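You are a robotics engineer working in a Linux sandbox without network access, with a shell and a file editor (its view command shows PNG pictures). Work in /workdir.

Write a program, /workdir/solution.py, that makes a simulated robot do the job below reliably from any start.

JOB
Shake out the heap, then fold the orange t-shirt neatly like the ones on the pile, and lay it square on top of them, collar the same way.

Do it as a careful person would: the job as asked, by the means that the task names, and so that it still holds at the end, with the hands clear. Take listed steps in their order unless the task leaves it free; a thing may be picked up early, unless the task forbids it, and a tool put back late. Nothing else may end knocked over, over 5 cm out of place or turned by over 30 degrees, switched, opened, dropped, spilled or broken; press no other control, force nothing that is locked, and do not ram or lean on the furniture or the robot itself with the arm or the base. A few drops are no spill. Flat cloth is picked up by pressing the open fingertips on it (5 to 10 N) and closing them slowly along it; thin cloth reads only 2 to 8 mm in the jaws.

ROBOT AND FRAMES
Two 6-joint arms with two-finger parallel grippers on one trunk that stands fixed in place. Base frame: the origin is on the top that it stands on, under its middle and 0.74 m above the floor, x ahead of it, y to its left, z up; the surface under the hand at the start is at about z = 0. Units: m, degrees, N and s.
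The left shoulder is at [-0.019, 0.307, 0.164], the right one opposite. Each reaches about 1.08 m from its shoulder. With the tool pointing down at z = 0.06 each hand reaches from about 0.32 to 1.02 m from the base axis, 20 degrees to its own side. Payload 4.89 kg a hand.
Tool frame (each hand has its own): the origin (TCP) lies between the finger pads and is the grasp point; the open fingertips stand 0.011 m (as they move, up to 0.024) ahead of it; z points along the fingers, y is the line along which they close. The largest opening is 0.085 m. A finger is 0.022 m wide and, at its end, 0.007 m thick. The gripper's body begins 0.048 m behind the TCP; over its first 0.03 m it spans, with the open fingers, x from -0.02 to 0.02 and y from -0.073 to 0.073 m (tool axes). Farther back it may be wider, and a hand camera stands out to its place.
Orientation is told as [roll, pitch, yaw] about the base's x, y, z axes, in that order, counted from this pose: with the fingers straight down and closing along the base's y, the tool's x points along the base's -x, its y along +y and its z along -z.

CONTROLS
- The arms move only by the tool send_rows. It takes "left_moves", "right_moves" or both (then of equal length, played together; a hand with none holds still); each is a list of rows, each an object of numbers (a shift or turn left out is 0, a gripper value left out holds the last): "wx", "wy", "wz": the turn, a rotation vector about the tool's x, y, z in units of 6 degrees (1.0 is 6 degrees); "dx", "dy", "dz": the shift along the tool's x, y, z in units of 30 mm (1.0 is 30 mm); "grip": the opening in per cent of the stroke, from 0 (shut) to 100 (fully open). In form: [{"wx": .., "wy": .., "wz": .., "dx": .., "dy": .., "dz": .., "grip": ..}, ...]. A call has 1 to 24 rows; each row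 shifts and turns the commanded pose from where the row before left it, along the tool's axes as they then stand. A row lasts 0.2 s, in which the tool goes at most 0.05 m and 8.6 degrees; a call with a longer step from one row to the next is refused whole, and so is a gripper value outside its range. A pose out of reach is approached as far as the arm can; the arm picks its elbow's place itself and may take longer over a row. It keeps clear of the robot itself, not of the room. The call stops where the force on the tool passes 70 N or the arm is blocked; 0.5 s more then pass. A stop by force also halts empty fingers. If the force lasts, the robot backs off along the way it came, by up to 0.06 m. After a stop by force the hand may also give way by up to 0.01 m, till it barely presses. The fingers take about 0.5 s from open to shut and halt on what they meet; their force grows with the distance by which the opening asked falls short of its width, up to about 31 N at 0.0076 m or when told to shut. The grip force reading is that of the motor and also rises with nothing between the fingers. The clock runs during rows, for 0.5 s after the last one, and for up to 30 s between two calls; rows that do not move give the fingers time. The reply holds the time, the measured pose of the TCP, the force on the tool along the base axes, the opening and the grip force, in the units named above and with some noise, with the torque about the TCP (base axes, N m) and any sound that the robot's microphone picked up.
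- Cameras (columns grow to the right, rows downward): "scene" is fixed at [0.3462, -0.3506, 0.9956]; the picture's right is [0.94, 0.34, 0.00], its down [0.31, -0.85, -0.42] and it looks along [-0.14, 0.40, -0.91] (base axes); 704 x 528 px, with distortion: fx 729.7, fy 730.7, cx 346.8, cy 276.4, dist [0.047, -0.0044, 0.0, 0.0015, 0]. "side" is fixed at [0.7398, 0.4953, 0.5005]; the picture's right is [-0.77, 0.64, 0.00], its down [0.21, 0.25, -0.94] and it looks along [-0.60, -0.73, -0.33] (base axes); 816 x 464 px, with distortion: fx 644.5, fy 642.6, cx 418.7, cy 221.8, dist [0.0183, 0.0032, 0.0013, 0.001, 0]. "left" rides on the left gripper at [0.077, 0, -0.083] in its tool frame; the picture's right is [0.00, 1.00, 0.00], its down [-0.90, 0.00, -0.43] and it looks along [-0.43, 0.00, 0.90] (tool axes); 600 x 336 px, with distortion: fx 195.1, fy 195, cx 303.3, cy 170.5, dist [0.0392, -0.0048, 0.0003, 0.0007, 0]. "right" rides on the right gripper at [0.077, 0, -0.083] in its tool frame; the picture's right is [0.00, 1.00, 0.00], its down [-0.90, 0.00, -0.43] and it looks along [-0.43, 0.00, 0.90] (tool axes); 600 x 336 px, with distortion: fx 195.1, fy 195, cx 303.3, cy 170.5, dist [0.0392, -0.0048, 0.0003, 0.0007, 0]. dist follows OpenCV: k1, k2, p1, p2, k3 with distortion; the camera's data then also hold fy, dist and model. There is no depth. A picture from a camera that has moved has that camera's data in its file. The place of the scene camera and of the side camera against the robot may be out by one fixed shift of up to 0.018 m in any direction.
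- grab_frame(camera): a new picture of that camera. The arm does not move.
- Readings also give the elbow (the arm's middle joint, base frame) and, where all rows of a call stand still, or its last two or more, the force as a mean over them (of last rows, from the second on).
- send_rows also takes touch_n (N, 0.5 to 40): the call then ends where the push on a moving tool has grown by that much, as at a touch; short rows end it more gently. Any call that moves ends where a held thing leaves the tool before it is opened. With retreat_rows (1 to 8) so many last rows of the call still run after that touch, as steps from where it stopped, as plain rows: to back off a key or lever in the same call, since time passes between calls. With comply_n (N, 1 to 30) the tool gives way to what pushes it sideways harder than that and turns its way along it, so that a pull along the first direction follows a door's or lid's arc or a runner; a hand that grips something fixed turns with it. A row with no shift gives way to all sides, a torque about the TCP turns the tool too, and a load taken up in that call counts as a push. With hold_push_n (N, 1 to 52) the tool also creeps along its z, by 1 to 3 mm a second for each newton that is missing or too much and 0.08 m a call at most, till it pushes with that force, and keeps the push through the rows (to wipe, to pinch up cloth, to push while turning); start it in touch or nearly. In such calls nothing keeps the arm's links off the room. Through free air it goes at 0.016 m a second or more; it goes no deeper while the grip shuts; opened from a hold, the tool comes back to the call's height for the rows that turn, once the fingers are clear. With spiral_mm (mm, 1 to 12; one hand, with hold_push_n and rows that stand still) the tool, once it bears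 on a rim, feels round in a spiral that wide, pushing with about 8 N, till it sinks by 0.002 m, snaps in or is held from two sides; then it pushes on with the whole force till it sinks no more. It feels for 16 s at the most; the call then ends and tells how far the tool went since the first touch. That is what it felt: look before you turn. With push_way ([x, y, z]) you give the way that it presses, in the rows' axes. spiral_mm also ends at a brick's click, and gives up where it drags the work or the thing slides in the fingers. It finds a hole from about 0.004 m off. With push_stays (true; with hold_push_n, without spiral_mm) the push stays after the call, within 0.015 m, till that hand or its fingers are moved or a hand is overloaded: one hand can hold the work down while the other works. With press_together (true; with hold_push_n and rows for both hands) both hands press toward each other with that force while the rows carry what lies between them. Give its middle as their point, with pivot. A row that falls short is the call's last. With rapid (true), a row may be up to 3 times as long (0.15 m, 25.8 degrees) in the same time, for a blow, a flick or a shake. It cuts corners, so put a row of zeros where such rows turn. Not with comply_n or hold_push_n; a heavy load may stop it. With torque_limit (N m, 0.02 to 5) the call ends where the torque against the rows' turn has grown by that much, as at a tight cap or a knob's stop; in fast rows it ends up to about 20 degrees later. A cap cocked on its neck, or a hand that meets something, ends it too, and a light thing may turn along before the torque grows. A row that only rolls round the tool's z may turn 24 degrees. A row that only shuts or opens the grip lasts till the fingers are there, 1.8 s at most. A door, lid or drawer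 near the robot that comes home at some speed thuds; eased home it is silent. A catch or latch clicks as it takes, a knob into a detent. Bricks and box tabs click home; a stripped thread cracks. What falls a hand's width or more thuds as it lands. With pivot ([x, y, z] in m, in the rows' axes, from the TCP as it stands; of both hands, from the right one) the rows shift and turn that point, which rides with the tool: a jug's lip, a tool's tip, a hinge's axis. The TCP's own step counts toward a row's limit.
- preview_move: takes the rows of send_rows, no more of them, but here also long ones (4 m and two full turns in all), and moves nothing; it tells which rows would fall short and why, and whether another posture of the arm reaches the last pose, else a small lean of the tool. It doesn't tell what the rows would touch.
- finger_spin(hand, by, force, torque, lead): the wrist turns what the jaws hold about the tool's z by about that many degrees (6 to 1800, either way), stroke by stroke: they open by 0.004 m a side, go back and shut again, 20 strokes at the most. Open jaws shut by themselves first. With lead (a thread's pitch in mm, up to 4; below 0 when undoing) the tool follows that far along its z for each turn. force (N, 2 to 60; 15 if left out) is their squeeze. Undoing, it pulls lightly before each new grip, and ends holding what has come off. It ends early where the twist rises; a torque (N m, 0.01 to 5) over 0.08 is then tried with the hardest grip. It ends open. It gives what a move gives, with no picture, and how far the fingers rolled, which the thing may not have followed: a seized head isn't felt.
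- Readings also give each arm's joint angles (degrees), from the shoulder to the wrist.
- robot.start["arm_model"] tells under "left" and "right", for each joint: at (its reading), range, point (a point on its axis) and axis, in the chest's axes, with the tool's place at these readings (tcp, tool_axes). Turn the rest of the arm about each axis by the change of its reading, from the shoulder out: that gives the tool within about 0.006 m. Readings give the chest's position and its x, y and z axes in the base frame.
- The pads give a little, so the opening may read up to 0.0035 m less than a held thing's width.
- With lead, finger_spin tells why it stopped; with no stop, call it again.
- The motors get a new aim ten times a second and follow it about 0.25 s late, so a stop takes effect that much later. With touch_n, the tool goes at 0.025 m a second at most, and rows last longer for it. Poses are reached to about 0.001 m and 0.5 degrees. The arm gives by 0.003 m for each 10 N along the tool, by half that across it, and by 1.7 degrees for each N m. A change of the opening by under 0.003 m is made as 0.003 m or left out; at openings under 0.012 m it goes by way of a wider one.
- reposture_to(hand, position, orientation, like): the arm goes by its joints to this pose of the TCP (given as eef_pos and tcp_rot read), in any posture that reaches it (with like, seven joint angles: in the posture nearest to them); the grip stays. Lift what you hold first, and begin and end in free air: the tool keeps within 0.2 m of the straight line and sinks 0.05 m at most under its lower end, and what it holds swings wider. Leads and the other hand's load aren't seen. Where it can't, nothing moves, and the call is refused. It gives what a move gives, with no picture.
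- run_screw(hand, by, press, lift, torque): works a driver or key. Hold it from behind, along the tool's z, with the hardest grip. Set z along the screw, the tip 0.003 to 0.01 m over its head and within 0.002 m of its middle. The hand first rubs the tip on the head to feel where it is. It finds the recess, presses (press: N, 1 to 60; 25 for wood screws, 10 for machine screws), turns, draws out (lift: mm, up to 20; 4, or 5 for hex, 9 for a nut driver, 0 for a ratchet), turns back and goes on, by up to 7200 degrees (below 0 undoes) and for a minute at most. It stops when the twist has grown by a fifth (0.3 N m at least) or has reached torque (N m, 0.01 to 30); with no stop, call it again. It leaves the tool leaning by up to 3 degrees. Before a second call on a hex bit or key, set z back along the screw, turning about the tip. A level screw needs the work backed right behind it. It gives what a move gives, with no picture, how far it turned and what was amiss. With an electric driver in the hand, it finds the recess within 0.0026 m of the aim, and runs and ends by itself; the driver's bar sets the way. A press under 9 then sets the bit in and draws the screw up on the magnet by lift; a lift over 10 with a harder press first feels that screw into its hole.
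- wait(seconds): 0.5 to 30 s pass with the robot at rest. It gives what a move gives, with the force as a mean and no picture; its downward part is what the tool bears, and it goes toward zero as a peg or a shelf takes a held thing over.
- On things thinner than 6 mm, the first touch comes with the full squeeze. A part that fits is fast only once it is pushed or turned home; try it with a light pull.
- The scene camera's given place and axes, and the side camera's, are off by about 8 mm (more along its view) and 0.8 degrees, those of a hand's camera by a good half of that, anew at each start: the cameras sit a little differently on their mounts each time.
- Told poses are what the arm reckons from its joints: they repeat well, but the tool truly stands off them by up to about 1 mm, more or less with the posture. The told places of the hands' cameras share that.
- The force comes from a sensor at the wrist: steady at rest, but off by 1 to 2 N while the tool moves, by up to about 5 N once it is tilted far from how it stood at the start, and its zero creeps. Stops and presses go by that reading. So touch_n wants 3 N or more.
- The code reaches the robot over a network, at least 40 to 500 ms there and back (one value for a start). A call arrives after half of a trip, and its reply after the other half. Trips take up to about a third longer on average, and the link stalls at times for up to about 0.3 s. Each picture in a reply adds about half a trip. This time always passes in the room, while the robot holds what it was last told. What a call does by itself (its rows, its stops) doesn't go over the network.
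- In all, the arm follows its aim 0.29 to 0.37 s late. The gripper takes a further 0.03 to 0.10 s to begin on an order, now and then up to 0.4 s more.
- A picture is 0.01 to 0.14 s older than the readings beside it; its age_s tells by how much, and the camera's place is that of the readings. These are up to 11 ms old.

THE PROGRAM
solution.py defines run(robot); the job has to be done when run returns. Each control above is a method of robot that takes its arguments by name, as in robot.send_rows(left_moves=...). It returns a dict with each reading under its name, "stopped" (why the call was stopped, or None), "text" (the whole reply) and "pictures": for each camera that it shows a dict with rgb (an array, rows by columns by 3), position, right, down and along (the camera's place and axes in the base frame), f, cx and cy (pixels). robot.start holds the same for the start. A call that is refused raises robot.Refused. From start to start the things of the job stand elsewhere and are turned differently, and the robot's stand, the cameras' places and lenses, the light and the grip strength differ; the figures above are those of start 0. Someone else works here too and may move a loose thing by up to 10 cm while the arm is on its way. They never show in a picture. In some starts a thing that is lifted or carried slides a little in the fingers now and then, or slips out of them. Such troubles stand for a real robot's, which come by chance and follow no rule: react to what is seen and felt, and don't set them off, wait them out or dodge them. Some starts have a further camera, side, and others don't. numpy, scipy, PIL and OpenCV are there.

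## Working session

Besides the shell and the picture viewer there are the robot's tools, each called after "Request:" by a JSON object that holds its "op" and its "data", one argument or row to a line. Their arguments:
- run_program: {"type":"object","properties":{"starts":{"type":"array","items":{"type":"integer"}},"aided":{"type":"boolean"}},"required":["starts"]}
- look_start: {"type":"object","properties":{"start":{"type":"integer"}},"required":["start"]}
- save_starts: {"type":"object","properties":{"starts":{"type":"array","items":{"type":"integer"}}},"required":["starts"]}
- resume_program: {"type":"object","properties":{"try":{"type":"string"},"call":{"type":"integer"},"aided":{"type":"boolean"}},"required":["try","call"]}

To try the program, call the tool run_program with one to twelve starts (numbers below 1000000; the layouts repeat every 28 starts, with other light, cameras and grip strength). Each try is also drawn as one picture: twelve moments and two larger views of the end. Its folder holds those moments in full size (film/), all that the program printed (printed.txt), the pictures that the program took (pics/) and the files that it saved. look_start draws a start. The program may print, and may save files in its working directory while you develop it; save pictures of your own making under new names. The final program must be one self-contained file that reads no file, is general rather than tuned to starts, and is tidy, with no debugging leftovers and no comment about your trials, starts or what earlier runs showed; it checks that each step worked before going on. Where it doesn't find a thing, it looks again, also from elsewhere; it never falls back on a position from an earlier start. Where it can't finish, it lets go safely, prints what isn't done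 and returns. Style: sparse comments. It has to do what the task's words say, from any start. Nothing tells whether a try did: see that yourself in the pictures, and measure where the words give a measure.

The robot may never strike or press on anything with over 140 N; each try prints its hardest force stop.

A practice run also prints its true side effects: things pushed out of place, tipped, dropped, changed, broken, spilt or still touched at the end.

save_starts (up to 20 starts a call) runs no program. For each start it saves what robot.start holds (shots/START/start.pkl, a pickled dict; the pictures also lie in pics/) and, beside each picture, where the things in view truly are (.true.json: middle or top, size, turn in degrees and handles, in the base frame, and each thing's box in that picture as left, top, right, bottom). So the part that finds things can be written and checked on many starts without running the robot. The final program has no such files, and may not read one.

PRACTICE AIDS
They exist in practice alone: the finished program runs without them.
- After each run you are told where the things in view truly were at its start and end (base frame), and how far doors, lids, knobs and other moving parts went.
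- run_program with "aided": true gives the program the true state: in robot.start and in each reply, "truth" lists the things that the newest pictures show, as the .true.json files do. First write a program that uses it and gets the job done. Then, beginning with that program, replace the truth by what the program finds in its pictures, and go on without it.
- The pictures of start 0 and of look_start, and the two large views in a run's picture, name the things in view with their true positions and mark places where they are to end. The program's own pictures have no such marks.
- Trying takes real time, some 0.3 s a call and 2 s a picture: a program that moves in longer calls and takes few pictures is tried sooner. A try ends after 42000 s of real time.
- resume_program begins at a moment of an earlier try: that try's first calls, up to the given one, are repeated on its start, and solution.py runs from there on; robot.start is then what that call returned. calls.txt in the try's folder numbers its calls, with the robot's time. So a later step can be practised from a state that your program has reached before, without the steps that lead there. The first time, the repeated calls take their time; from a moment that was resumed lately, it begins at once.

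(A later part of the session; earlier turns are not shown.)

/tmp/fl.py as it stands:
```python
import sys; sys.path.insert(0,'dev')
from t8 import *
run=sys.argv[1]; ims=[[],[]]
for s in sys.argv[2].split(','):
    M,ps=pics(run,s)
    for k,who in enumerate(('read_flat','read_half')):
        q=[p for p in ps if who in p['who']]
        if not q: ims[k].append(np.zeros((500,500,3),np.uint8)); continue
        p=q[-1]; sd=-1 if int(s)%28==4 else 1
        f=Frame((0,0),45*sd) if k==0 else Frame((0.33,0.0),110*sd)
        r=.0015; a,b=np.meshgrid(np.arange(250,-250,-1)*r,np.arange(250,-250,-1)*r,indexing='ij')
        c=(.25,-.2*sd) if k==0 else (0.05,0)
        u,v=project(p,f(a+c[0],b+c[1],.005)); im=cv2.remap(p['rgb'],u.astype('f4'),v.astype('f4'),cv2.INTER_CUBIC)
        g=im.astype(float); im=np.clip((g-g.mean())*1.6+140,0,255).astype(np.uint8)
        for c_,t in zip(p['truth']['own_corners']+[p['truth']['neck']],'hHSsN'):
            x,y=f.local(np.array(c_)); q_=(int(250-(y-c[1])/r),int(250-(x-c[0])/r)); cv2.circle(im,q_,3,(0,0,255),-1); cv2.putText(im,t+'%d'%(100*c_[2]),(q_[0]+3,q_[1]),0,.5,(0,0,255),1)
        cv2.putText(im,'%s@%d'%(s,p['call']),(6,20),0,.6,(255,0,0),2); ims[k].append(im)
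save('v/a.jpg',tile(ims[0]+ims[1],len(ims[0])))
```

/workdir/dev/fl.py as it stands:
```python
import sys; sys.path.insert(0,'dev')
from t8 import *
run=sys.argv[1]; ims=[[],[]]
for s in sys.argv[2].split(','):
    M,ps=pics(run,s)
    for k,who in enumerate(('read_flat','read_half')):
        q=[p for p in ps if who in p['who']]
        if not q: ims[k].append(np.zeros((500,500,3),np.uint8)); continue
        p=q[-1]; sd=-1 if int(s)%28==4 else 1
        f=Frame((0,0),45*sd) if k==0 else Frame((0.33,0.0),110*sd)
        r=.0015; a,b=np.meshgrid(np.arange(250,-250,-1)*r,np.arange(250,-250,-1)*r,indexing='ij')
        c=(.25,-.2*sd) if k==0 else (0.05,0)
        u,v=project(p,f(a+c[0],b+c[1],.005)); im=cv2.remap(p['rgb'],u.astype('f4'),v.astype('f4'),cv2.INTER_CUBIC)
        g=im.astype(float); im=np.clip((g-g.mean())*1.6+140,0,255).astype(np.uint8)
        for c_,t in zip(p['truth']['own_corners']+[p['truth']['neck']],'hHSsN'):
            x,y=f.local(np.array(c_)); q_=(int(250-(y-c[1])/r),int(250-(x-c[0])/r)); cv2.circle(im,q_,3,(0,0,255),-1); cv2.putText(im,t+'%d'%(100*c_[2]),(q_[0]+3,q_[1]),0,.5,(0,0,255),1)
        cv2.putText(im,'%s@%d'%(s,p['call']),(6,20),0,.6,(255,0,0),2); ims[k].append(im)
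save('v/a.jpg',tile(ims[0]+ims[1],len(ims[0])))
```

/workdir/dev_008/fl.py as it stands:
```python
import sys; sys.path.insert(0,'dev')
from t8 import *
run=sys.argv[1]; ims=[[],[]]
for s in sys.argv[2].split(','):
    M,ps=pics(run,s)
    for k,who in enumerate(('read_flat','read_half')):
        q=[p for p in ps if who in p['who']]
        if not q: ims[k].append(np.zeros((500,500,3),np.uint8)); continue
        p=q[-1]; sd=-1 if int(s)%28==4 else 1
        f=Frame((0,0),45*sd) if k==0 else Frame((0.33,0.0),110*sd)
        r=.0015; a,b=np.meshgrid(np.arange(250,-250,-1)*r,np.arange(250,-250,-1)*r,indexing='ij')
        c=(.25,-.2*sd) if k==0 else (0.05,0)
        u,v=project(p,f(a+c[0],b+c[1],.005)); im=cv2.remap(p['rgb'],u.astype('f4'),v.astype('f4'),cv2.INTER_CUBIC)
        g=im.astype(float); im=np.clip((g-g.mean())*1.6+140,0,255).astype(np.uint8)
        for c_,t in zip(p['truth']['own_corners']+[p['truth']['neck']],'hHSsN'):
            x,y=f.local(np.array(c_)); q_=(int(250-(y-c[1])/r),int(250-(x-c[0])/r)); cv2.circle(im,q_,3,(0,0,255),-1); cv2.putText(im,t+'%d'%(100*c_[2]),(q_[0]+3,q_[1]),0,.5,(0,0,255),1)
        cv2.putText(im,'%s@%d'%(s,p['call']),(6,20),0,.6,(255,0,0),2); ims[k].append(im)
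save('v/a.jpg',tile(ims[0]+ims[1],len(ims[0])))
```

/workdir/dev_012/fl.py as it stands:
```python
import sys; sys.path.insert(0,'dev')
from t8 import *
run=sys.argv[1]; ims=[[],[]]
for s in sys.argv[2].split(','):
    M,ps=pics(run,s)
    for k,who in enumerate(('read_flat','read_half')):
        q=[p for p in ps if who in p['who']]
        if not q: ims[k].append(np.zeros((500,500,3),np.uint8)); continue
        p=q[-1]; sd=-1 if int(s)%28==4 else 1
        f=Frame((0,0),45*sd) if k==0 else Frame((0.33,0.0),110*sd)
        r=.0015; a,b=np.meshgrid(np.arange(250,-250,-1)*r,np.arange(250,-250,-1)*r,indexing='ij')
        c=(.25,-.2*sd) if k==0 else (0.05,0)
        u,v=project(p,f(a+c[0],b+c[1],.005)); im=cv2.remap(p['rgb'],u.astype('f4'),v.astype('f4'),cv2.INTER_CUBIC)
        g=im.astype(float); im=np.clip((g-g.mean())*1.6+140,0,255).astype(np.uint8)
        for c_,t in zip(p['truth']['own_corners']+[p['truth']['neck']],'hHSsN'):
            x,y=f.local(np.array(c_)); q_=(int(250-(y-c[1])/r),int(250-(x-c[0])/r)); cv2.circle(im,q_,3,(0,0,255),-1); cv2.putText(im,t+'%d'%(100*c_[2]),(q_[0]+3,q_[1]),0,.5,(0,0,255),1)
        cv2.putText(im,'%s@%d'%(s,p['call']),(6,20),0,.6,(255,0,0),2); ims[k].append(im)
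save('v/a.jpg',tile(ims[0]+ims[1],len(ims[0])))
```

```bash
cd /workdir; python3 dev/fl.py 014 1012,1040,1008
```

```text
(no output)
```

```bash
cd /workdir; grep -v '^ *[0-9]* grab' runs/014_start1012/log.txt | cut -c1-230 | sed -n '/== lay_flat/,$p'
```

```text
== lay_flat
 83 send12 rapid t=239.4 r=5036  |l 0.436 0.152 0.681 F1.7,-0.9,0.3 o4.1 |r 0.172 -0.169 0.682 F0.7,-0.8,-0.4 o4.1 open [0.11]
 84 send13 rapid t=244.0 r=5078  |l 0.438 0.144 0.747 F2.9,-0.5,0.8 o4.1 |r 0.152 -0.165 0.749 F0.5,-0.8,-0.7 o4.1 open [0.1]
 85 send13 t=248.0 r=5115  |l 0.581 0.006 0.421 F-0.4,-1.0,-0.1 o4.1 |r 0.289 -0.286 0.420 F0.9,-0.2,-1.3 o4.1 open [0.42]
 86 send14 t=252.1 r=5156  |l 0.820 -0.237 0.096 F2.8,-0.5,0.9 o4.1 |r 0.539 -0.541 0.100 F0.0,-0.4,-2.1 o4.1 open [0.17]
      T [[0.52, -0.554, 0.086], [0.834, -0.226, 0.063], [0.992, -0.304, -0.432], [0.662, -0.698, -0.432]] [0.805, -0.481, -0.547] open 0.27 top 0.096
 88 send12 rapid t=258.0 r=5211  |l 0.454 0.129 0.735 F2.7,-0.9,1.8 o4.1 |r 0.168 -0.177 0.739 F0.5,-0.9,-0.1 o4.1 open [0.13]
 89 send6 t=260.5 r=5234  |l 0.335 0.249 0.614 F0.2,-1.1,-0.3 o4.1 |r 0.041 -0.044 0.615 F0.8,0.0,-0.9 o4.1 open [0.15]
 90 send20 t=265.6 r=5287  |l 0.672 -0.089 -0.082 F-0.7,-1.0,0.9 o4.1 |r 0.381 -0.382 -0.083 F0.6,-0.1,-0.7 o4.1 open [0.63]
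 91 send3 t=267.6 r=5307  |l 0.672 -0.089 -0.082 F-0.3,-1.0,0.9 o50.5 |r 0.381 -0.382 -0.083 F0.6,-0.6,-1.0 o49.7 open [0.53]
== halve
 92 send14 rapid t=272.1 r=5322  |l 0.339 -0.067 0.400 F-0.9,-1.3,0.3 o85.3 |r 0.420 -0.500 0.380 F0.7,-0.2,-0.2 o49.7 open [0.54]
      T [[0.332, -0.349, -0.198], [0.648, -0.029, -0.217], [0.416, 0.246, 0.016], [0.037, -0.085, 0.02]] [0.279, 0.044, 0.002] open 0.54 top 0.036
flat 0.21 [0.141 0.025] -3.6
 94 send7 rapid t=277.1 r=5332  |l 0.535 0.047 0.023 F-0.6,-0.9,1.3 o55.1 |r 0.246 -0.212 0.024 F0.6,-0.1,0.5 o54.8 open [0.54]
 95 send7 hold_ t=285.4 r=5433  |l 0.536 0.046 0.027 F0.3,-2.6,7.6 o4.3 |r 0.246 -0.212 0.027 F1.7,-1.2,7.6 o4.1 open [0.53]
 96 send8 rapid t=288.8 r=5477  |l 0.510 0.075 0.451 F1.7,-0.9,0.7 o4.1 |r 0.224 -0.195 0.452 F1.1,0.2,-0.7 o4.1 open [0.11]
 97 send10 rapid t=292.0 r=5516  |l 0.410 0.296 0.415 F-0.3,-0.9,0.0 o4.1 |r 0.133 0.017 0.415 F1.1,-1.3,-0.6 o4.1 open [0.14]
 98 send14 t=295.9 r=5570  |l 0.659 0.047 0.032 F0.0,-0.5,2.3 o4.3 |r 0.388 -0.226 0.031 F0.2,0.3,0.8 o4.1 open [0.49]
 99 send3 t=298.0 r=5599  |l 0.659 0.047 0.031 F-0.1,-0.8,0.0 o40.5 |r 0.388 -0.226 0.030 F0.6,-0.5,-0.7 o40.0 open [0.49]
== track_pile
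100 send15 rapid t=302.4 r=5618  |l 0.499 0.500 0.401 F-0.9,-1.2,-0.3 o85.3 |r 0.421 -0.498 0.381 F0.9,0.2,-0.1 o40.0 open [0.49]
      T [[0.187, -0.052, 0.006], [0.492, 0.243, 0.002], [0.542, 0.253, 0.018], [0.172, -0.128, 0.014]] [0.282, 0.149, 0.002] open 0.49 top 0.032
== stack
102 send6 rapid t=307.9 r=5624  |l 0.420 -0.043 0.401 F-0.3,-1.3,0.2 o85.3 |r 0.421 -0.499 0.381 F0.7,-0.7,-0.6 o40.0 open [0.49]
      T [[0.187, -0.052, 0.006], [0.492, 0.243, 0.002], [0.542, 0.253, 0.018], [0.172, -0.128, 0.014]] [0.282, 0.149, 0.002] open 0.49 top 0.032
half 0.21 [ 0.187 -0.005] 1.9 (np.float64(0.19103846153846155), np.float64(-0.030384615384615385))
limit 0.08200000000000002
104 send10 rapid t=313.6 r=5636  |l 0.250 -0.011 0.025 F-0.6,-0.8,2.9 o55.6 |r 0.422 -0.185 0.025 F0.4,-0.1,2.4 o55.1 open [0.49]
105 send7 hold_ t=322.0 r=5788  |l 0.250 -0.011 0.029 F0.7,-2.3,7.0 o7.6 |r 0.423 -0.185 0.029 F0.9,0.7,7.4 o7.3 open [0.46]
106 send14 rapid t=327.4 r=5870  |l 0.303 0.052 0.576 F1.9,-1.5,-0.5 o7.3 |r 0.475 -0.135 0.575 F-0.4,1.1,0.6 o6.7 open [0.08]
107 send12 t=330.9 r=5915  |l 0.328 0.453 0.589 F1.3,-1.8,-0.6 o7.3 |r 0.545 0.337 0.580 F-1.9,-0.5,2.2 o6.5 open [0.08]
108 send4 rapid t=332.8 r=5942  |l 0.424 0.670 0.323 F3.1,-3.9,0.2 o7.3 |r 0.612 0.490 0.325 F-3.6,0.8,2.6 o6.5 open [0.15]
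109 send16 t=337.2 r=6014  |l 0.314 0.426 0.084 F1.2,-0.7,0.4 o7.3 |r 0.536 0.315 0.089 F-0.1,0.9,1.6 o4.9 open [0.26]
110 send3 t=339.3 r=6048  |l 0.313 0.425 0.085 F-0.3,-1.0,0.3 o40.5 |r 0.537 0.315 0.089 F0.5,-0.5,0.7 o40.0 open [0.27]
== check
111 send17 rapid t=343.9 r=6072  |l 0.499 0.499 0.398 F-1.2,-1.1,-0.2 o85.3 |r 0.419 -0.501 0.377 F1.1,-0.2,0.1 o40.0 open [0.27]
      T [[0.299, 0.498, 0.041], [0.362, 0.534, 0.041], [0.417, 0.471, 0.04], [0.427, 0.55, 0.048]] [0.292, 0.564, 0.041] open 0.27 top 0.102
check 0.20076476 (np.float64(0.003223674872685605), np.float64(-0.0008308558214590427)) -7.259730582907167 0
PAT0 0.102 [0.459, 0.477, 0.053] [[0.551, 0.299, 0.069], [0.647, 0.531, 0.069], [0.366, 0.665, 0.049], [0.243, 0.428, 0.065]]
113 send5 rapid t=348.0 r=6082  |l 0.628 0.531 0.106 F0.5,-0.9,0.2 o12.4 |r 0.419 -0.500 0.377 F1.2,-0.1,0.1 o40.0 open [0.27]
114 send8 touch t=350.8 r=6125 stopped in row 8 (left hand): the force on the tool changed by as much as was asked; the commanded pose now lies on the row's line, as far along as the tool got |l 0.628 0.530 0.076 F-0.7,-0.3,4.2 o1
      X ["stopped in row 8 (left hand): the force on the tool changed by as much as was asked; the commanded pose now lies on the row's line, as far along as the tool got"]
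115 send6 t=353.3 r=6160  |l 0.627 0.530 0.175 F0.6,-0.7,-0.4 o12.4 |r 0.419 -0.500 0.377 F1.1,-0.2,-0.2 o40.0 open [0.27]
PAT -0.15 -0.11 0.087 [0.459, 0.476, 0.052] [[0.55, 0.299, 0.069], [0.66, 0.521, 0.061], [0.366, 0.666, 0.049], [0.244, 0.43, 0.066]]
116 send5 rapid t=355.4 r=6162  |l 0.539 0.329 0.104 F-0.1,-0.8,-0.1 o12.4 |r 0.419 -0.501 0.377 F1.2,-0.1,-0.2 o40.0 open [0.27]
117 send8 touch t=358.2 r=6190 stopped in row 8 (left hand): the force on the tool changed by as much as was asked; the commanded pose now lies on the row's line, as far along as the tool got |l 0.538 0.329 0.073 F0.9,-0.4,4.3 o12
      X ["stopped in row 8 (left hand): the force on the tool changed by as much as was asked; the commanded pose now lies on the row's line, as far along as the tool got"]
118 send6 t=360.8 r=6223  |l 0.538 0.328 0.172 F-0.2,-0.5,-0.6 o12.4 |r 0.419 -0.501 0.377 F1.2,0.1,-0.2 o40.0 open [0.28]
PAT -0.15 0.11 0.087 [0.459, 0.476, 0.052] [[0.551, 0.296, 0.062], [0.66, 0.521, 0.061], [0.366, 0.666, 0.049], [0.244, 0.43, 0.066]]
119 send6 rapid t=363.1 r=6225  |l 0.391 0.637 0.106 F0.1,-0.9,0.3 o12.4 |r 0.419 -0.501 0.377 F0.7,-0.1,0.2 o40.0 open [0.28]
120 send8 touch t=366.0 r=6248 stopped in row 8 (left hand): the force on the tool changed by as much as was asked; the commanded pose now lies on the row's line, as far along as the tool got |l 0.391 0.635 0.072 F-0.3,-1.3,3.9 o1
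      X ["stopped in row 8 (left hand): the force on the tool changed by as much as was asked; the commanded pose now lies on the row's line, as far along as the tool got"]
121 send6 t=368.4 r=6279  |l 0.390 0.635 0.171 F0.1,-0.9,-0.1 o12.4 |r 0.419 -0.501 0.377 F0.8,0.2,0.0 o40.0 open [0.28]
PAT 0.11 -0.11 0.087 [0.459, 0.476, 0.052] [[0.551, 0.296, 0.062], [0.66, 0.521, 0.061], [0.366, 0.666, 0.049], [0.244, 0.43, 0.066]]
122 send5 rapid t=370.6 r=6283  |l 0.301 0.434 0.106 F0.1,-1.0,0.0 o12.4 |r 0.419 -0.501 0.377 F0.8,0.2,0.0 o40.0 open [0.28]
123 send8 touch t=373.4 r=6315 stopped in row 8 (left hand): the force on the tool changed by as much as was asked; the commanded pose now lies on the row's line, as far along as the tool got |l 0.301 0.434 0.073 F-1.3,-1.2,3.9 o1
      X ["stopped in row 8 (left hand): the force on the tool changed by as much as was asked; the commanded pose now lies on the row's line, as far along as the tool got"]
124 send6 t=375.8 r=6347  |l 0.301 0.434 0.172 F-0.1,-0.8,0.0 o12.4 |r 0.419 -0.501 0.377 F0.5,-0.1,0.0 o40.0 open [0.28]
PAT 0.11 0.11 0.087 [0.459, 0.476, 0.052] [[0.551, 0.296, 0.062], [0.66, 0.521, 0.061], [0.366, 0.666, 0.049], [0.243, 0.427, 0.061]]
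== check
125 send4 rapid t=377.8 r=6348  |l 0.498 0.498 0.400 F-0.1,-1.5,-0.9 o85.3 |r 0.419 -0.501 0.377 F0.5,-0.3,0.2 o40.0 open [0.28]
      T [[0.299, 0.498, 0.041], [0.362, 0.534, 0.041], [0.417, 0.47, 0.04], [0.428, 0.551, 0.048]] [0.293, 0.564, 0.041] open 0.28 top 0.087
check 0.2098054 (np.float64(0.0008818645934170333), np.float64(-0.0016148832453278825)) -7.228108688684017 0
      T [[0.299, 0.498, 0.041], [0.362, 0.534, 0.041], [0.417, 0.47, 0.04], [0.428, 0.551, 0.048]] [0.293, 0.564, 0.041] open 0.28 top 0.087
END [{'name': 'orange t-shirt', 'centre': [0.459, 0.476, 0.052], 'corners': [[0.551, 0.296, 0.062], [0.66, 0.521, 0.061], [0.366, 0.666, 0.049], [0.243, 0.427, 0.061]], 'top_z': 0.087, 'own_corners': [[0.299, 0.498, 0.041], [0.362
```

View /workdir/v/a.jpg

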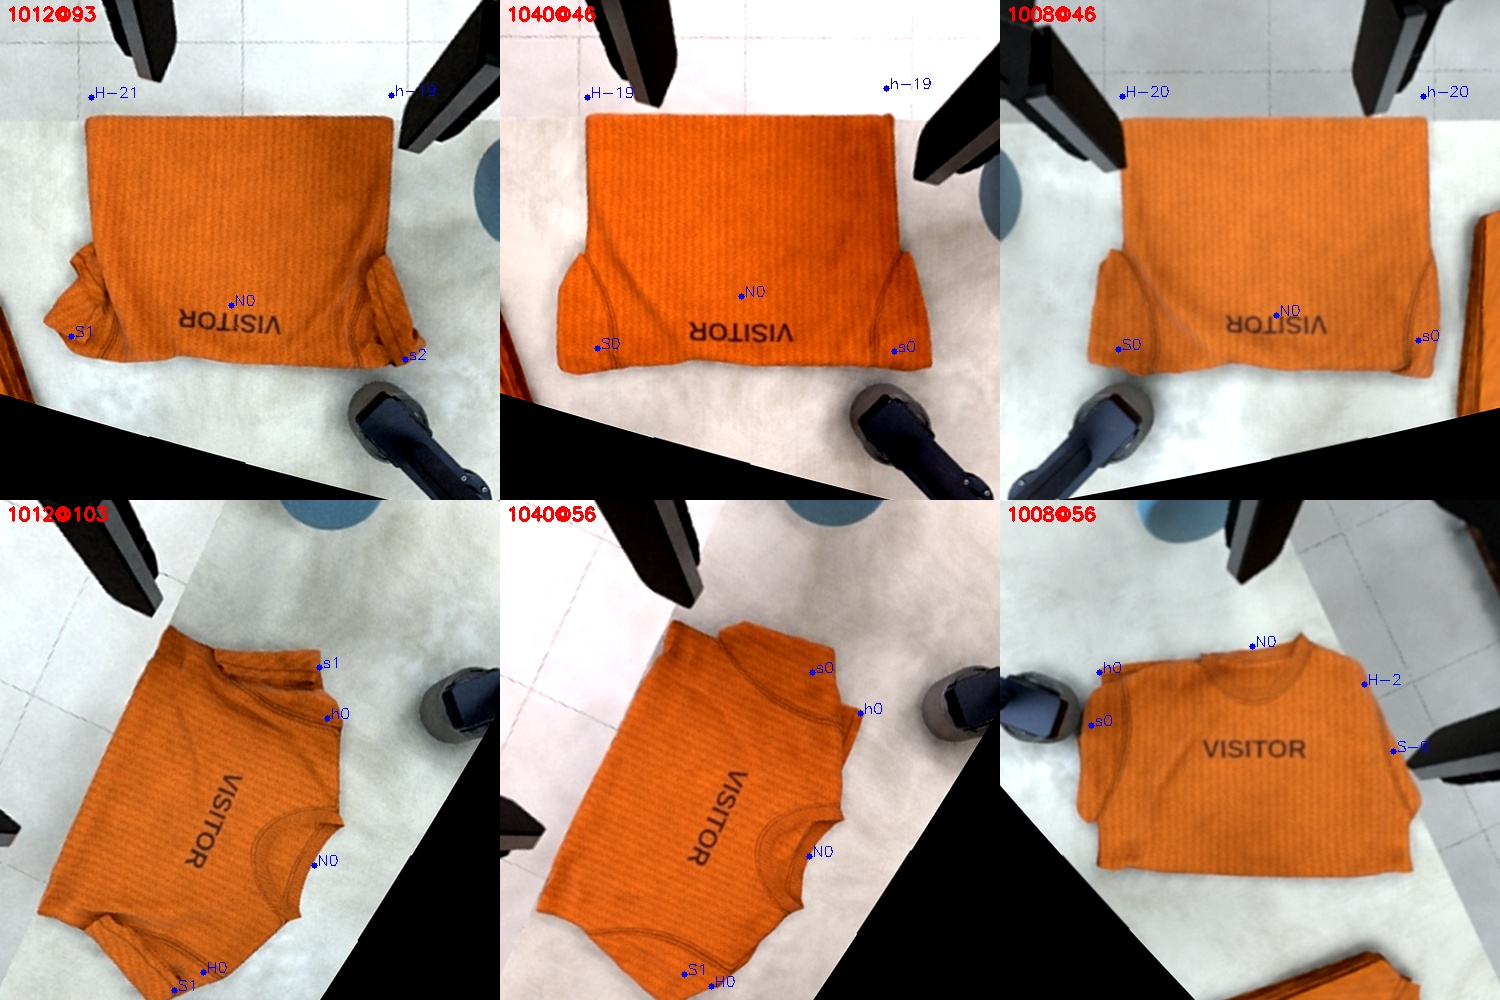

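```bash
cd /workdir; for s in 1008 1010 1011 1014 1026 1029 1033 1040; do echo "--- 014 $s"; sed -n '/== lay_flat/,/== halve/p' runs/014_start$s/log.txt | tail -11 | cut -c1-190 | grep -v grab | sed -n '2,9p'; done | head -90
```

```text
--- 014 1008
 37 send13 rapid t=89.3 r=1530  |l 0.172 0.144 0.749 F0.6,-0.7,-1.4 o3.7 |r 0.460 -0.165 0.746 F0.6,0.9,-1.3 o3.7 open [0.1]
 38 send13 t=92.8 r=1585  |l 0.309 0.269 0.420 F-0.1,-1.1,0.2 o3.7 |r 0.602 -0.025 0.421 F0.1,0.2,-0.1 o3.7 open [0.45]
 39 send14 t=96.4 r=1651  |l 0.559 0.521 0.100 F-0.5,-1.3,0.2 o3.7 |r 0.841 0.214 0.094 F0.0,1.0,-0.8 o3.7 open [0.3]
      T [[0.86, 0.213, 0.072], [0.54, 0.533, 0.08], [0.622, 0.57, -0.443], [0.984, 0.246, -0.405]] [0.765, 0.428, -0.477] open 0.18 top 0.099
 41 send12 rapid t=101.0 r=1729  |l 0.186 0.156 0.738 F-0.2,-1.3,-1.1 o3.7 |r 0.471 -0.151 0.734 F0.7,1.1,-1.3 o3.7 open [0.16]
 42 send6 t=103.0 r=1760  |l 0.058 0.021 0.616 F0.5,-1.2,-0.2 o3.7 |r 0.352 -0.275 0.615 F-0.6,0.1,-0.2 o3.7 open [0.14]
 43 send20 t=107.8 r=1843  |l 0.402 0.357 -0.081 F0.3,-0.2,2.6 o3.7 |r 0.693 0.060 -0.081 F0.6,0.5,0.9 o3.7 open [0.65]
 44 send3 t=109.5 r=1869  |l 0.402 0.357 -0.081 F-0.5,-0.4,2.5 o50.0 |r 0.693 0.060 -0.082 F0.6,0.0,0.6 o50.7 open [0.54]
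--- 014 1010
 48 send13 rapid t=126.4 r=2579  |l 0.121 0.184 0.746 F-0.6,-0.6,-0.3 o4.0 |r 0.411 -0.118 0.747 F-0.1,1.0,-0.7 o4.0 open [0.1]
 49 send14 t=130.2 r=2642  |l 0.263 0.308 0.426 F-0.7,-1.3,0.1 o3.7 |r 0.550 0.020 0.426 F-0.4,-0.4,-0.8 o4.0 open [0.41]
 50 send14 t=133.8 r=2711  |l 0.516 0.563 0.099 F-1.3,-0.8,1.2 o3.7 |r 0.793 0.262 0.094 F-0.2,0.4,-0.6 o4.0 open [0.77]
      T [[0.817, 0.25, 0.072], [0.5, 0.572, 0.086], [0.149, 0.253, 0.003], [0.546, 0.003, 0.001]] [0.261, -0.002, 0.002] open 0.77 top 0.098
 52 send12 rapid t=138.0 r=2792  |l 0.145 0.198 0.739 F-1.3,-0.6,-0.4 o3.7 |r 0.426 -0.103 0.736 F-0.6,1.4,-1.2 o4.0 open [0.1]
 53 send6 t=140.0 r=2822  |l 0.047 0.098 0.616 F-0.7,-0.9,0.3 o3.7 |r 0.338 -0.193 0.615 F0.4,-0.4,-1.1 o4.0 open [0.15]
 54 send20 t=144.8 r=2911  |l 0.393 0.437 -0.081 F-0.3,-0.7,0.2 o3.7 |r 0.673 0.145 -0.083 F0.8,0.5,0.6 o4.0 open [0.65]
 55 send3 t=146.6 r=2942  |l 0.393 0.437 -0.080 F-1.1,-0.4,0.8 o49.6 |r 0.674 0.146 -0.083 F-0.4,0.2,-0.7 o49.9 open [0.56]
--- 014 1011
118 send13 rapid t=329.3 r=5802  |l 0.176 0.139 0.748 F1.0,0.6,0.7 o3.2 |r 0.455 -0.160 0.746 F0.1,-0.9,-1.3 o4.0 open [0.1]
119 send13 t=333.7 r=5847  |l 0.316 0.262 0.421 F0.2,-1.1,-0.1 o3.2 |r 0.595 -0.021 0.422 F-0.4,-1.2,-0.2 o4.0 open [0.46]
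120 send14 t=338.3 r=5903  |l 0.565 0.514 0.099 F0.2,-0.3,0.7 o3.2 |r 0.835 0.224 0.095 F-0.7,-2.4,-0.6 o4.0 open [0.82]
      T [[0.853, 0.207, 0.083], [0.548, 0.522, 0.077], [0.159, 0.237, 0.024], [0.532, -0.144, 0.033]] [0.291, -0.041, 0.002] open 0.82 top 0.099
122 send12 rapid t=342.7 r=5953  |l 0.190 0.155 0.739 F0.8,0.8,0.6 o3.2 |r 0.470 -0.146 0.737 F-0.2,-1.0,-1.3 o4.0 open [0.11]
123 send6 t=344.8 r=5973  |l 0.099 0.047 0.615 F0.1,-1.2,-0.9 o3.2 |r 0.380 -0.236 0.614 F-0.4,-0.9,-1.0 o3.6 open [0.14]
124 send20 t=349.8 r=6025  |l 0.442 0.390 -0.081 F0.0,-0.4,1.1 o3.2 |r 0.723 0.103 -0.081 F-0.8,-0.8,0.7 o3.6 open [0.65]
125 send3 t=351.7 r=6045  |l 0.442 0.391 -0.081 F-0.2,-0.2,0.7 o50.1 |r 0.723 0.103 -0.081 F-0.5,-1.1,0.6 o50.4 open [0.54]
--- 014 1014
 99 send13 rapid t=289.8 r=5525  |l 0.122 0.184 0.746 F-0.6,-2.0,-0.4 o4.8 |r 0.418 -0.123 0.746 F-0.1,0.4,0.8 o5.2 open [0.1]
100 send14 t=294.3 r=5583  |l 0.265 0.305 0.425 F0.1,-0.2,-0.8 o4.8 |r 0.556 0.014 0.426 F-0.2,0.1,-0.5 o4.8 open [0.36]
101 send14 t=298.0 r=5631  |l 0.518 0.562 0.099 F-0.9,-0.5,-1.6 o4.8 |r 0.797 0.259 0.095 F-0.2,0.8,1.0 o4.8 open [0.34]
      T [[0.827, 0.249, 0.08], [0.503, 0.566, 0.043], [0.63, 0.617, -0.379], [0.928, 0.367, -0.413]] [0.675, 0.525, -0.512] open 0.2 top 0.102
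103 send12 rapid t=303.3 r=5690  |l 0.147 0.198 0.741 F-0.4,-1.0,-1.9 o4.8 |r 0.434 -0.108 0.737 F0.0,1.1,1.0 o4.8 open [0.15]
104 send6 t=305.4 r=5712  |l 0.011 0.054 0.615 F0.5,0.5,-0.3 o4.8 |r 0.305 -0.236 0.614 F0.0,0.6,-0.3 o4.8 open [0.11]
105 send20 t=311.2 r=5784  |l 0.355 0.399 -0.079 F-0.8,-0.9,-0.5 o4.8 |r 0.644 0.100 -0.081 F0.1,0.3,-0.1 o4.8 open [0.65]
106 send3 t=313.1 r=5804  |l 0.355 0.399 -0.079 F-0.9,-0.7,-0.6 o50.0 |r 0.644 0.100 -0.081 F0.1,0.3,-0.2 o50.4 open [0.55]
--- 014 1026
 62 send13 rapid t=164.6 r=2626  |l 0.163 0.153 0.748 F0.6,0.6,-0.6 o3.6 |r 0.448 -0.154 0.746 F0.8,1.4,-1.7 o4.4 open [0.09]
 63 send13 t=168.1 r=2681  |l 0.301 0.276 0.421 F0.4,-0.7,0.3 o3.6 |r 0.589 -0.013 0.421 F-0.6,-0.3,-0.3 o4.4 open [0.41]
 64 send14 t=171.8 r=2750  |l 0.552 0.529 0.100 F0.5,-0.4,0.4 o3.6 |r 0.829 0.228 0.096 F1.2,1.4,-0.9 o4.4 open [0.24]
      T [[0.85, 0.227, 0.077], [0.532, 0.531, 0.089], [0.667, 0.686, -0.436], [1.075, 0.341, -0.357]] [0.854, 0.511, -0.508] open 0.35 top 0.102
 66 send12 rapid t=176.4 r=2822  |l 0.178 0.167 0.740 F0.6,0.9,-0.2 o3.6 |r 0.461 -0.139 0.736 F0.8,1.2,-1.3 o4.4 open [0.17]
 67 send6 t=178.5 r=2856  |l 0.049 0.029 0.615 F0.6,-0.1,0.4 o3.6 |r 0.341 -0.262 0.614 F-0.5,-0.4,-0.8 o4.4 open [0.12]
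 68 send20 t=183.4 r=2948  |l 0.393 0.368 -0.080 F0.9,-0.3,0.8 o3.6 |r 0.678 0.073 -0.083 F0.0,-0.5,0.5 o4.4 open [0.62]
 69 send3 t=185.3 r=2980  |l 0.392 0.368 -0.080 F0.8,-0.1,0.6 o50.4 |r 0.678 0.072 -0.083 F0.6,-0.8,0.6 o50.0 open [0.52]
--- 014 1029
 37 send13 rapid t=102.9 r=1553  |l 0.130 0.174 0.747 F-1.8,-0.7,-0.8 o4.1 |r 0.427 -0.132 0.747 F0.1,-0.3,-1.8 o4.1 open [0.1]
 38 send14 t=106.7 r=1615  |l 0.272 0.297 0.424 F0.8,-0.6,-0.2 o4.1 |r 0.565 0.005 0.425 F-0.3,0.2,-0.3 o3.7 open [0.41]
 39 send14 t=110.5 r=1692  |l 0.526 0.553 0.099 F0.7,-1.0,-0.9 o4.1 |r 0.807 0.250 0.095 F0.3,0.0,-2.5 o3.7 open [0.16]
      T [[0.834, 0.229, 0.072], [0.52, 0.552, 0.073], [0.741, 0.705, -0.385], [1.003, 0.458, -0.376]] [0.853, 0.565, -0.501] open 0.36 top 0.095
 41 send12 rapid t=115.6 r=1781  |l 0.154 0.189 0.740 F-0.4,-0.7,-1.0 o4.1 |r 0.436 -0.117 0.735 F0.5,0.0,-1.9 o3.7 open [0.16]
 42 send6 t=117.9 r=1820  |l 0.025 0.053 0.614 F-0.3,-0.5,-1.4 o4.1 |r 0.321 -0.239 0.615 F-0.4,0.2,-0.7 o3.7 open [0.12]
 43 send20 t=122.9 r=1912  |l 0.366 0.395 -0.082 F1.0,-0.6,0.0 o4.1 |r 0.660 0.095 -0.082 F-0.1,0.0,0.0 o3.7 open [0.67]
 44 send3 t=124.9 r=1946  |l 0.366 0.395 -0.082 F0.8,-0.3,0.0 o50.0 |r 0.660 0.095 -0.082 F-0.1,-0.2,0.1 o50.3 open [0.57]
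--- 014 1033
 38 send13 rapid t=99.2 r=1808  |l 0.166 0.150 0.748 F-0.2,-0.4,0.4 o3.1 |r 0.451 -0.156 0.746 F0.2,-0.3,0.8 o3.7 open [0.09]
 39 send13 t=102.9 r=1868  |l 0.302 0.275 0.420 F-1.1,-0.7,-0.7 o3.1 |r 0.593 -0.017 0.420 F-0.5,0.0,-0.6 o3.7 open [0.47]
 40 send14 t=106.8 r=1940  |l 0.554 0.525 0.100 F-1.2,-0.4,-0.8 o3.1 |r 0.833 0.224 0.097 F-0.4,-0.2,1.7 o3.7 open [0.31]
      T [[0.845, 0.213, 0.079], [0.531, 0.528, 0.09], [0.712, 0.666, -0.424], [0.967, 0.41, -0.403]] [0.79, 0.46, -0.534] open 0.27 top 0.102
 42 send12 rapid t=112.2 r=2034  |l 0.182 0.166 0.741 F0.4,-0.9,0.4 o3.1 |r 0.467 -0.141 0.737 F-0.3,-0.4,0.7 o3.7 open [0.11]
 43 send6 t=114.3 r=2068  |l 0.050 0.026 0.616 F-0.3,-0.4,-0.3 o3.1 |r 0.343 -0.265 0.615 F0.0,1.0,0.1 o3.7 open [0.16]
 44 send20 t=120.1 r=2175  |l 0.393 0.367 -0.081 F-1.1,0.2,-0.5 o3.1 |r 0.678 0.067 -0.085 F0.3,0.3,1.0 o3.7 open [0.65]
 45 send3 t=121.8 r=2205  |l 0.393 0.367 -0.081 F-1.5,0.0,-0.6 o49.6 |r 0.678 0.067 -0.085 F0.3,0.1,0.8 o49.9 open [0.55]
--- 014 1040
 37 send13 rapid t=95.5 r=1649  |l 0.436 0.141 0.747 F-0.2,-0.2,-0.9 o4.1 |r 0.154 -0.162 0.748 F0.4,-0.4,-1.2 o4.1 open [0.1]
 38 send13 t=99.9 r=1720  |l 0.575 0.004 0.420 F0.3,0.1,-0.1 o4.1 |r 0.291 -0.284 0.421 F0.4,0.4,-0.5 o4.1 open [0.45]
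 39 send14 t=104.4 r=1803  |l 0.819 -0.242 0.097 F-0.3,-0.3,-0.5 o4.1 |r 0.545 -0.535 0.099 F0.6,0.4,-0.4 o4.1 open [0.14]
      T [[0.524, -0.548, 0.079], [0.834, -0.217, 0.078], [0.825, -0.215, -0.469], [0.54, -0.527, -0.478]] [0.688, -0.372, -0.574] open 0.11 top 0.098
 41 send12 rapid t=109.7 r=1880  |l 0.448 0.126 0.734 F-0.1,0.1,-0.9 o4.1 |r 0.167 -0.175 0.737 F0.6,-0.5,-1.0 o4.1 open [0.13]
 42 send6 t=111.7 r=1908  |l 0.326 0.252 0.613 F0.3,-0.1,-0.3 o4.1 |r 0.038 -0.035 0.615 F0.4,0.1,-0.7 o4.1 open [0.17]
 43 send20 t=117.4 r=2018  |l 0.666 -0.081 -0.082 F0.0,-0.3,0.2 o4.1 |r 0.378 -0.374 -0.081 F0.2,-0.5,-0.4 o4.1 open [0.64]
 44 send3 t=119.3 r=2053  |l 0.666 -0.081 -0.082 F0.4,0.0,0.1 o50.4 |r 0.378 -0.374 -0.081 F0.0,-0.2,-0.6 o49.7 open [0.54]
```

```bash
cd /workdir; cat dev/chain.py; cat dev/jb.py; cat dev/t8.py; for r in 013 014; do python3 dev/chain.py $r; done 2>&1 | cut -c1-400
```

```text
import sys,pickle,numpy as np,re
# chain.py run starts: which corner each hand holds at every picture of spread/take_tip/read_flat
for s in sys.argv[2].split(','):
    d=f'runs/{sys.argv[1]}_start{s}'; out=[]; pos=None; stage=''
    for l in open(d+'/log.txt'):
        m=re.search(r'\|l (\S+) (\S+) (\S+) \S+ o(\S+) \|r (\S+) (\S+) (\S+) \S+ o(\S+)',l)
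        if m: pos=np.array(m.groups(),float).reshape(2,4); n=l.split()[0]
        if l.startswith('=='): stage=l.split()[1]
        if l.startswith('!!'): out.append('!!'+l.split(':')[1][:28])
        if l.startswith(('flat','half','check')): out.append(l[:9])
        if l.startswith('width'): out.append('w'+l.split()[1][1:])
        if l.startswith('      T') and pos is not None:
            C=np.array(eval(l[8:l.index(']]')+2])); t=''
            for p in pos:
                if p[3]<12:
                    e=np.linalg.norm(C-p[:3]+[0,0,.02],axis=1); o=np.argsort(e); t+='+'.join('%s%d'%(('H0','H1','S2','S3')[k],100*e[k]) for k in o[:2] if k==o[0] or e[k]<.13).replace('H0','h').replace('H1','H').replace('S2','S').replace('S3','s')
                else: t+='-'
                t+='/'
            t=f'{stage[:6]}[{t[:-1]}]'
            if t[-5:]!='[-/-]' and (not out or out[-1].split('@')[0]!=t): out.append(t+'@'+n)
    print(s,' '.join(out)); print()
import re
from t8 import *
exec(open('dev/p_hand.py').read()+open('dev/p_job.py').read(),G); Job=G['Job']
def job(run,s):
    M,ps=pics(run,s); j=Job.__new__(Job); o,a,j.size,j.top=M['pile']; j.pile=Frame(o,a)
    ang,j.edge=map(float,re.search(r'edge (\S+) (\S+) top',open(f'runs/{run}_start{s}/log.txt').read()).groups())
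    j.side=1 if ang>0 else -1; j.table=Frame((0,0),ang,j.side); j.middle=j.table(j.edge-.245,-.235); return j,ps
import sys,time
from u import *
G={}; exec(open('dev/p_kin.py').read()+open('dev/p_rig.py').read()+open('dev/p_see.py').read(),G); globals().update({k:v for k,v in G.items() if k not in('project','__builtins__')})
def pics(run,s):
    d=f'runs/{run}_start{s}'; M=pickle.load(open(d+'/meta.pkl','rb')); fs=sorted(f for c in('left','right') for f in glob.glob(d+f'/pics/*_{c}.png') if '/000_' not in f)
    return M,[dict(m,rgb=cv2.imread(f)[...,::-1].copy()) for m,f in zip(M['meta'],fs)]
if __name__=='__main__':
  for s in (1,2,5,6,7,9,12,13,14,17,21):
    M,ps=pics('007',s); g=[p for p in ps if 'gauge' in p['who']][:3]; c,ang,_,_=M['pile']; pile=Frame(c,ang)
    tr=max([t for f in glob.glob(f'shots/{s}/pics/*.true.json') for t in json.load(open(f))['things'] if t['name'][0]=='f'],key=lambda t:t['centre'][2])
    ms=[find_print(Chart(p,.03),pile.box(-.1,.1,-.1,.1),ang+np.arange(-8,9,2)) for p in g]
    eyes=[at(p['position']) for p in g]; marks=[m[1].origin for m in ms]
    shrink=np.linalg.norm(eyes[0]-eyes[1])**2/((eyes[0]-eyes[1])@(eyes[0]-marks[0]-eyes[1]+marks[1]))
    print(s,round(g[0]['position'][2]-shrink*(g[0]['position'][2]-.03),4),[round(m[1].angle-tr['yaw']-90,1) for m in ms],[round(m[0],2) for m in ms])
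Traceback (most recent call last):
  File "/workdir/dev/chain.py", line 3, in <module>
    for s in sys.argv[2].split(','):
             ~~~~~~~~^^^
IndexError: list index out of range
Traceback (most recent call last):
  File "/workdir/dev/chain.py", line 3, in <module>
    for s in sys.argv[2].split(','):
             ~~~~~~~~^^^
IndexError: list index out of range
```

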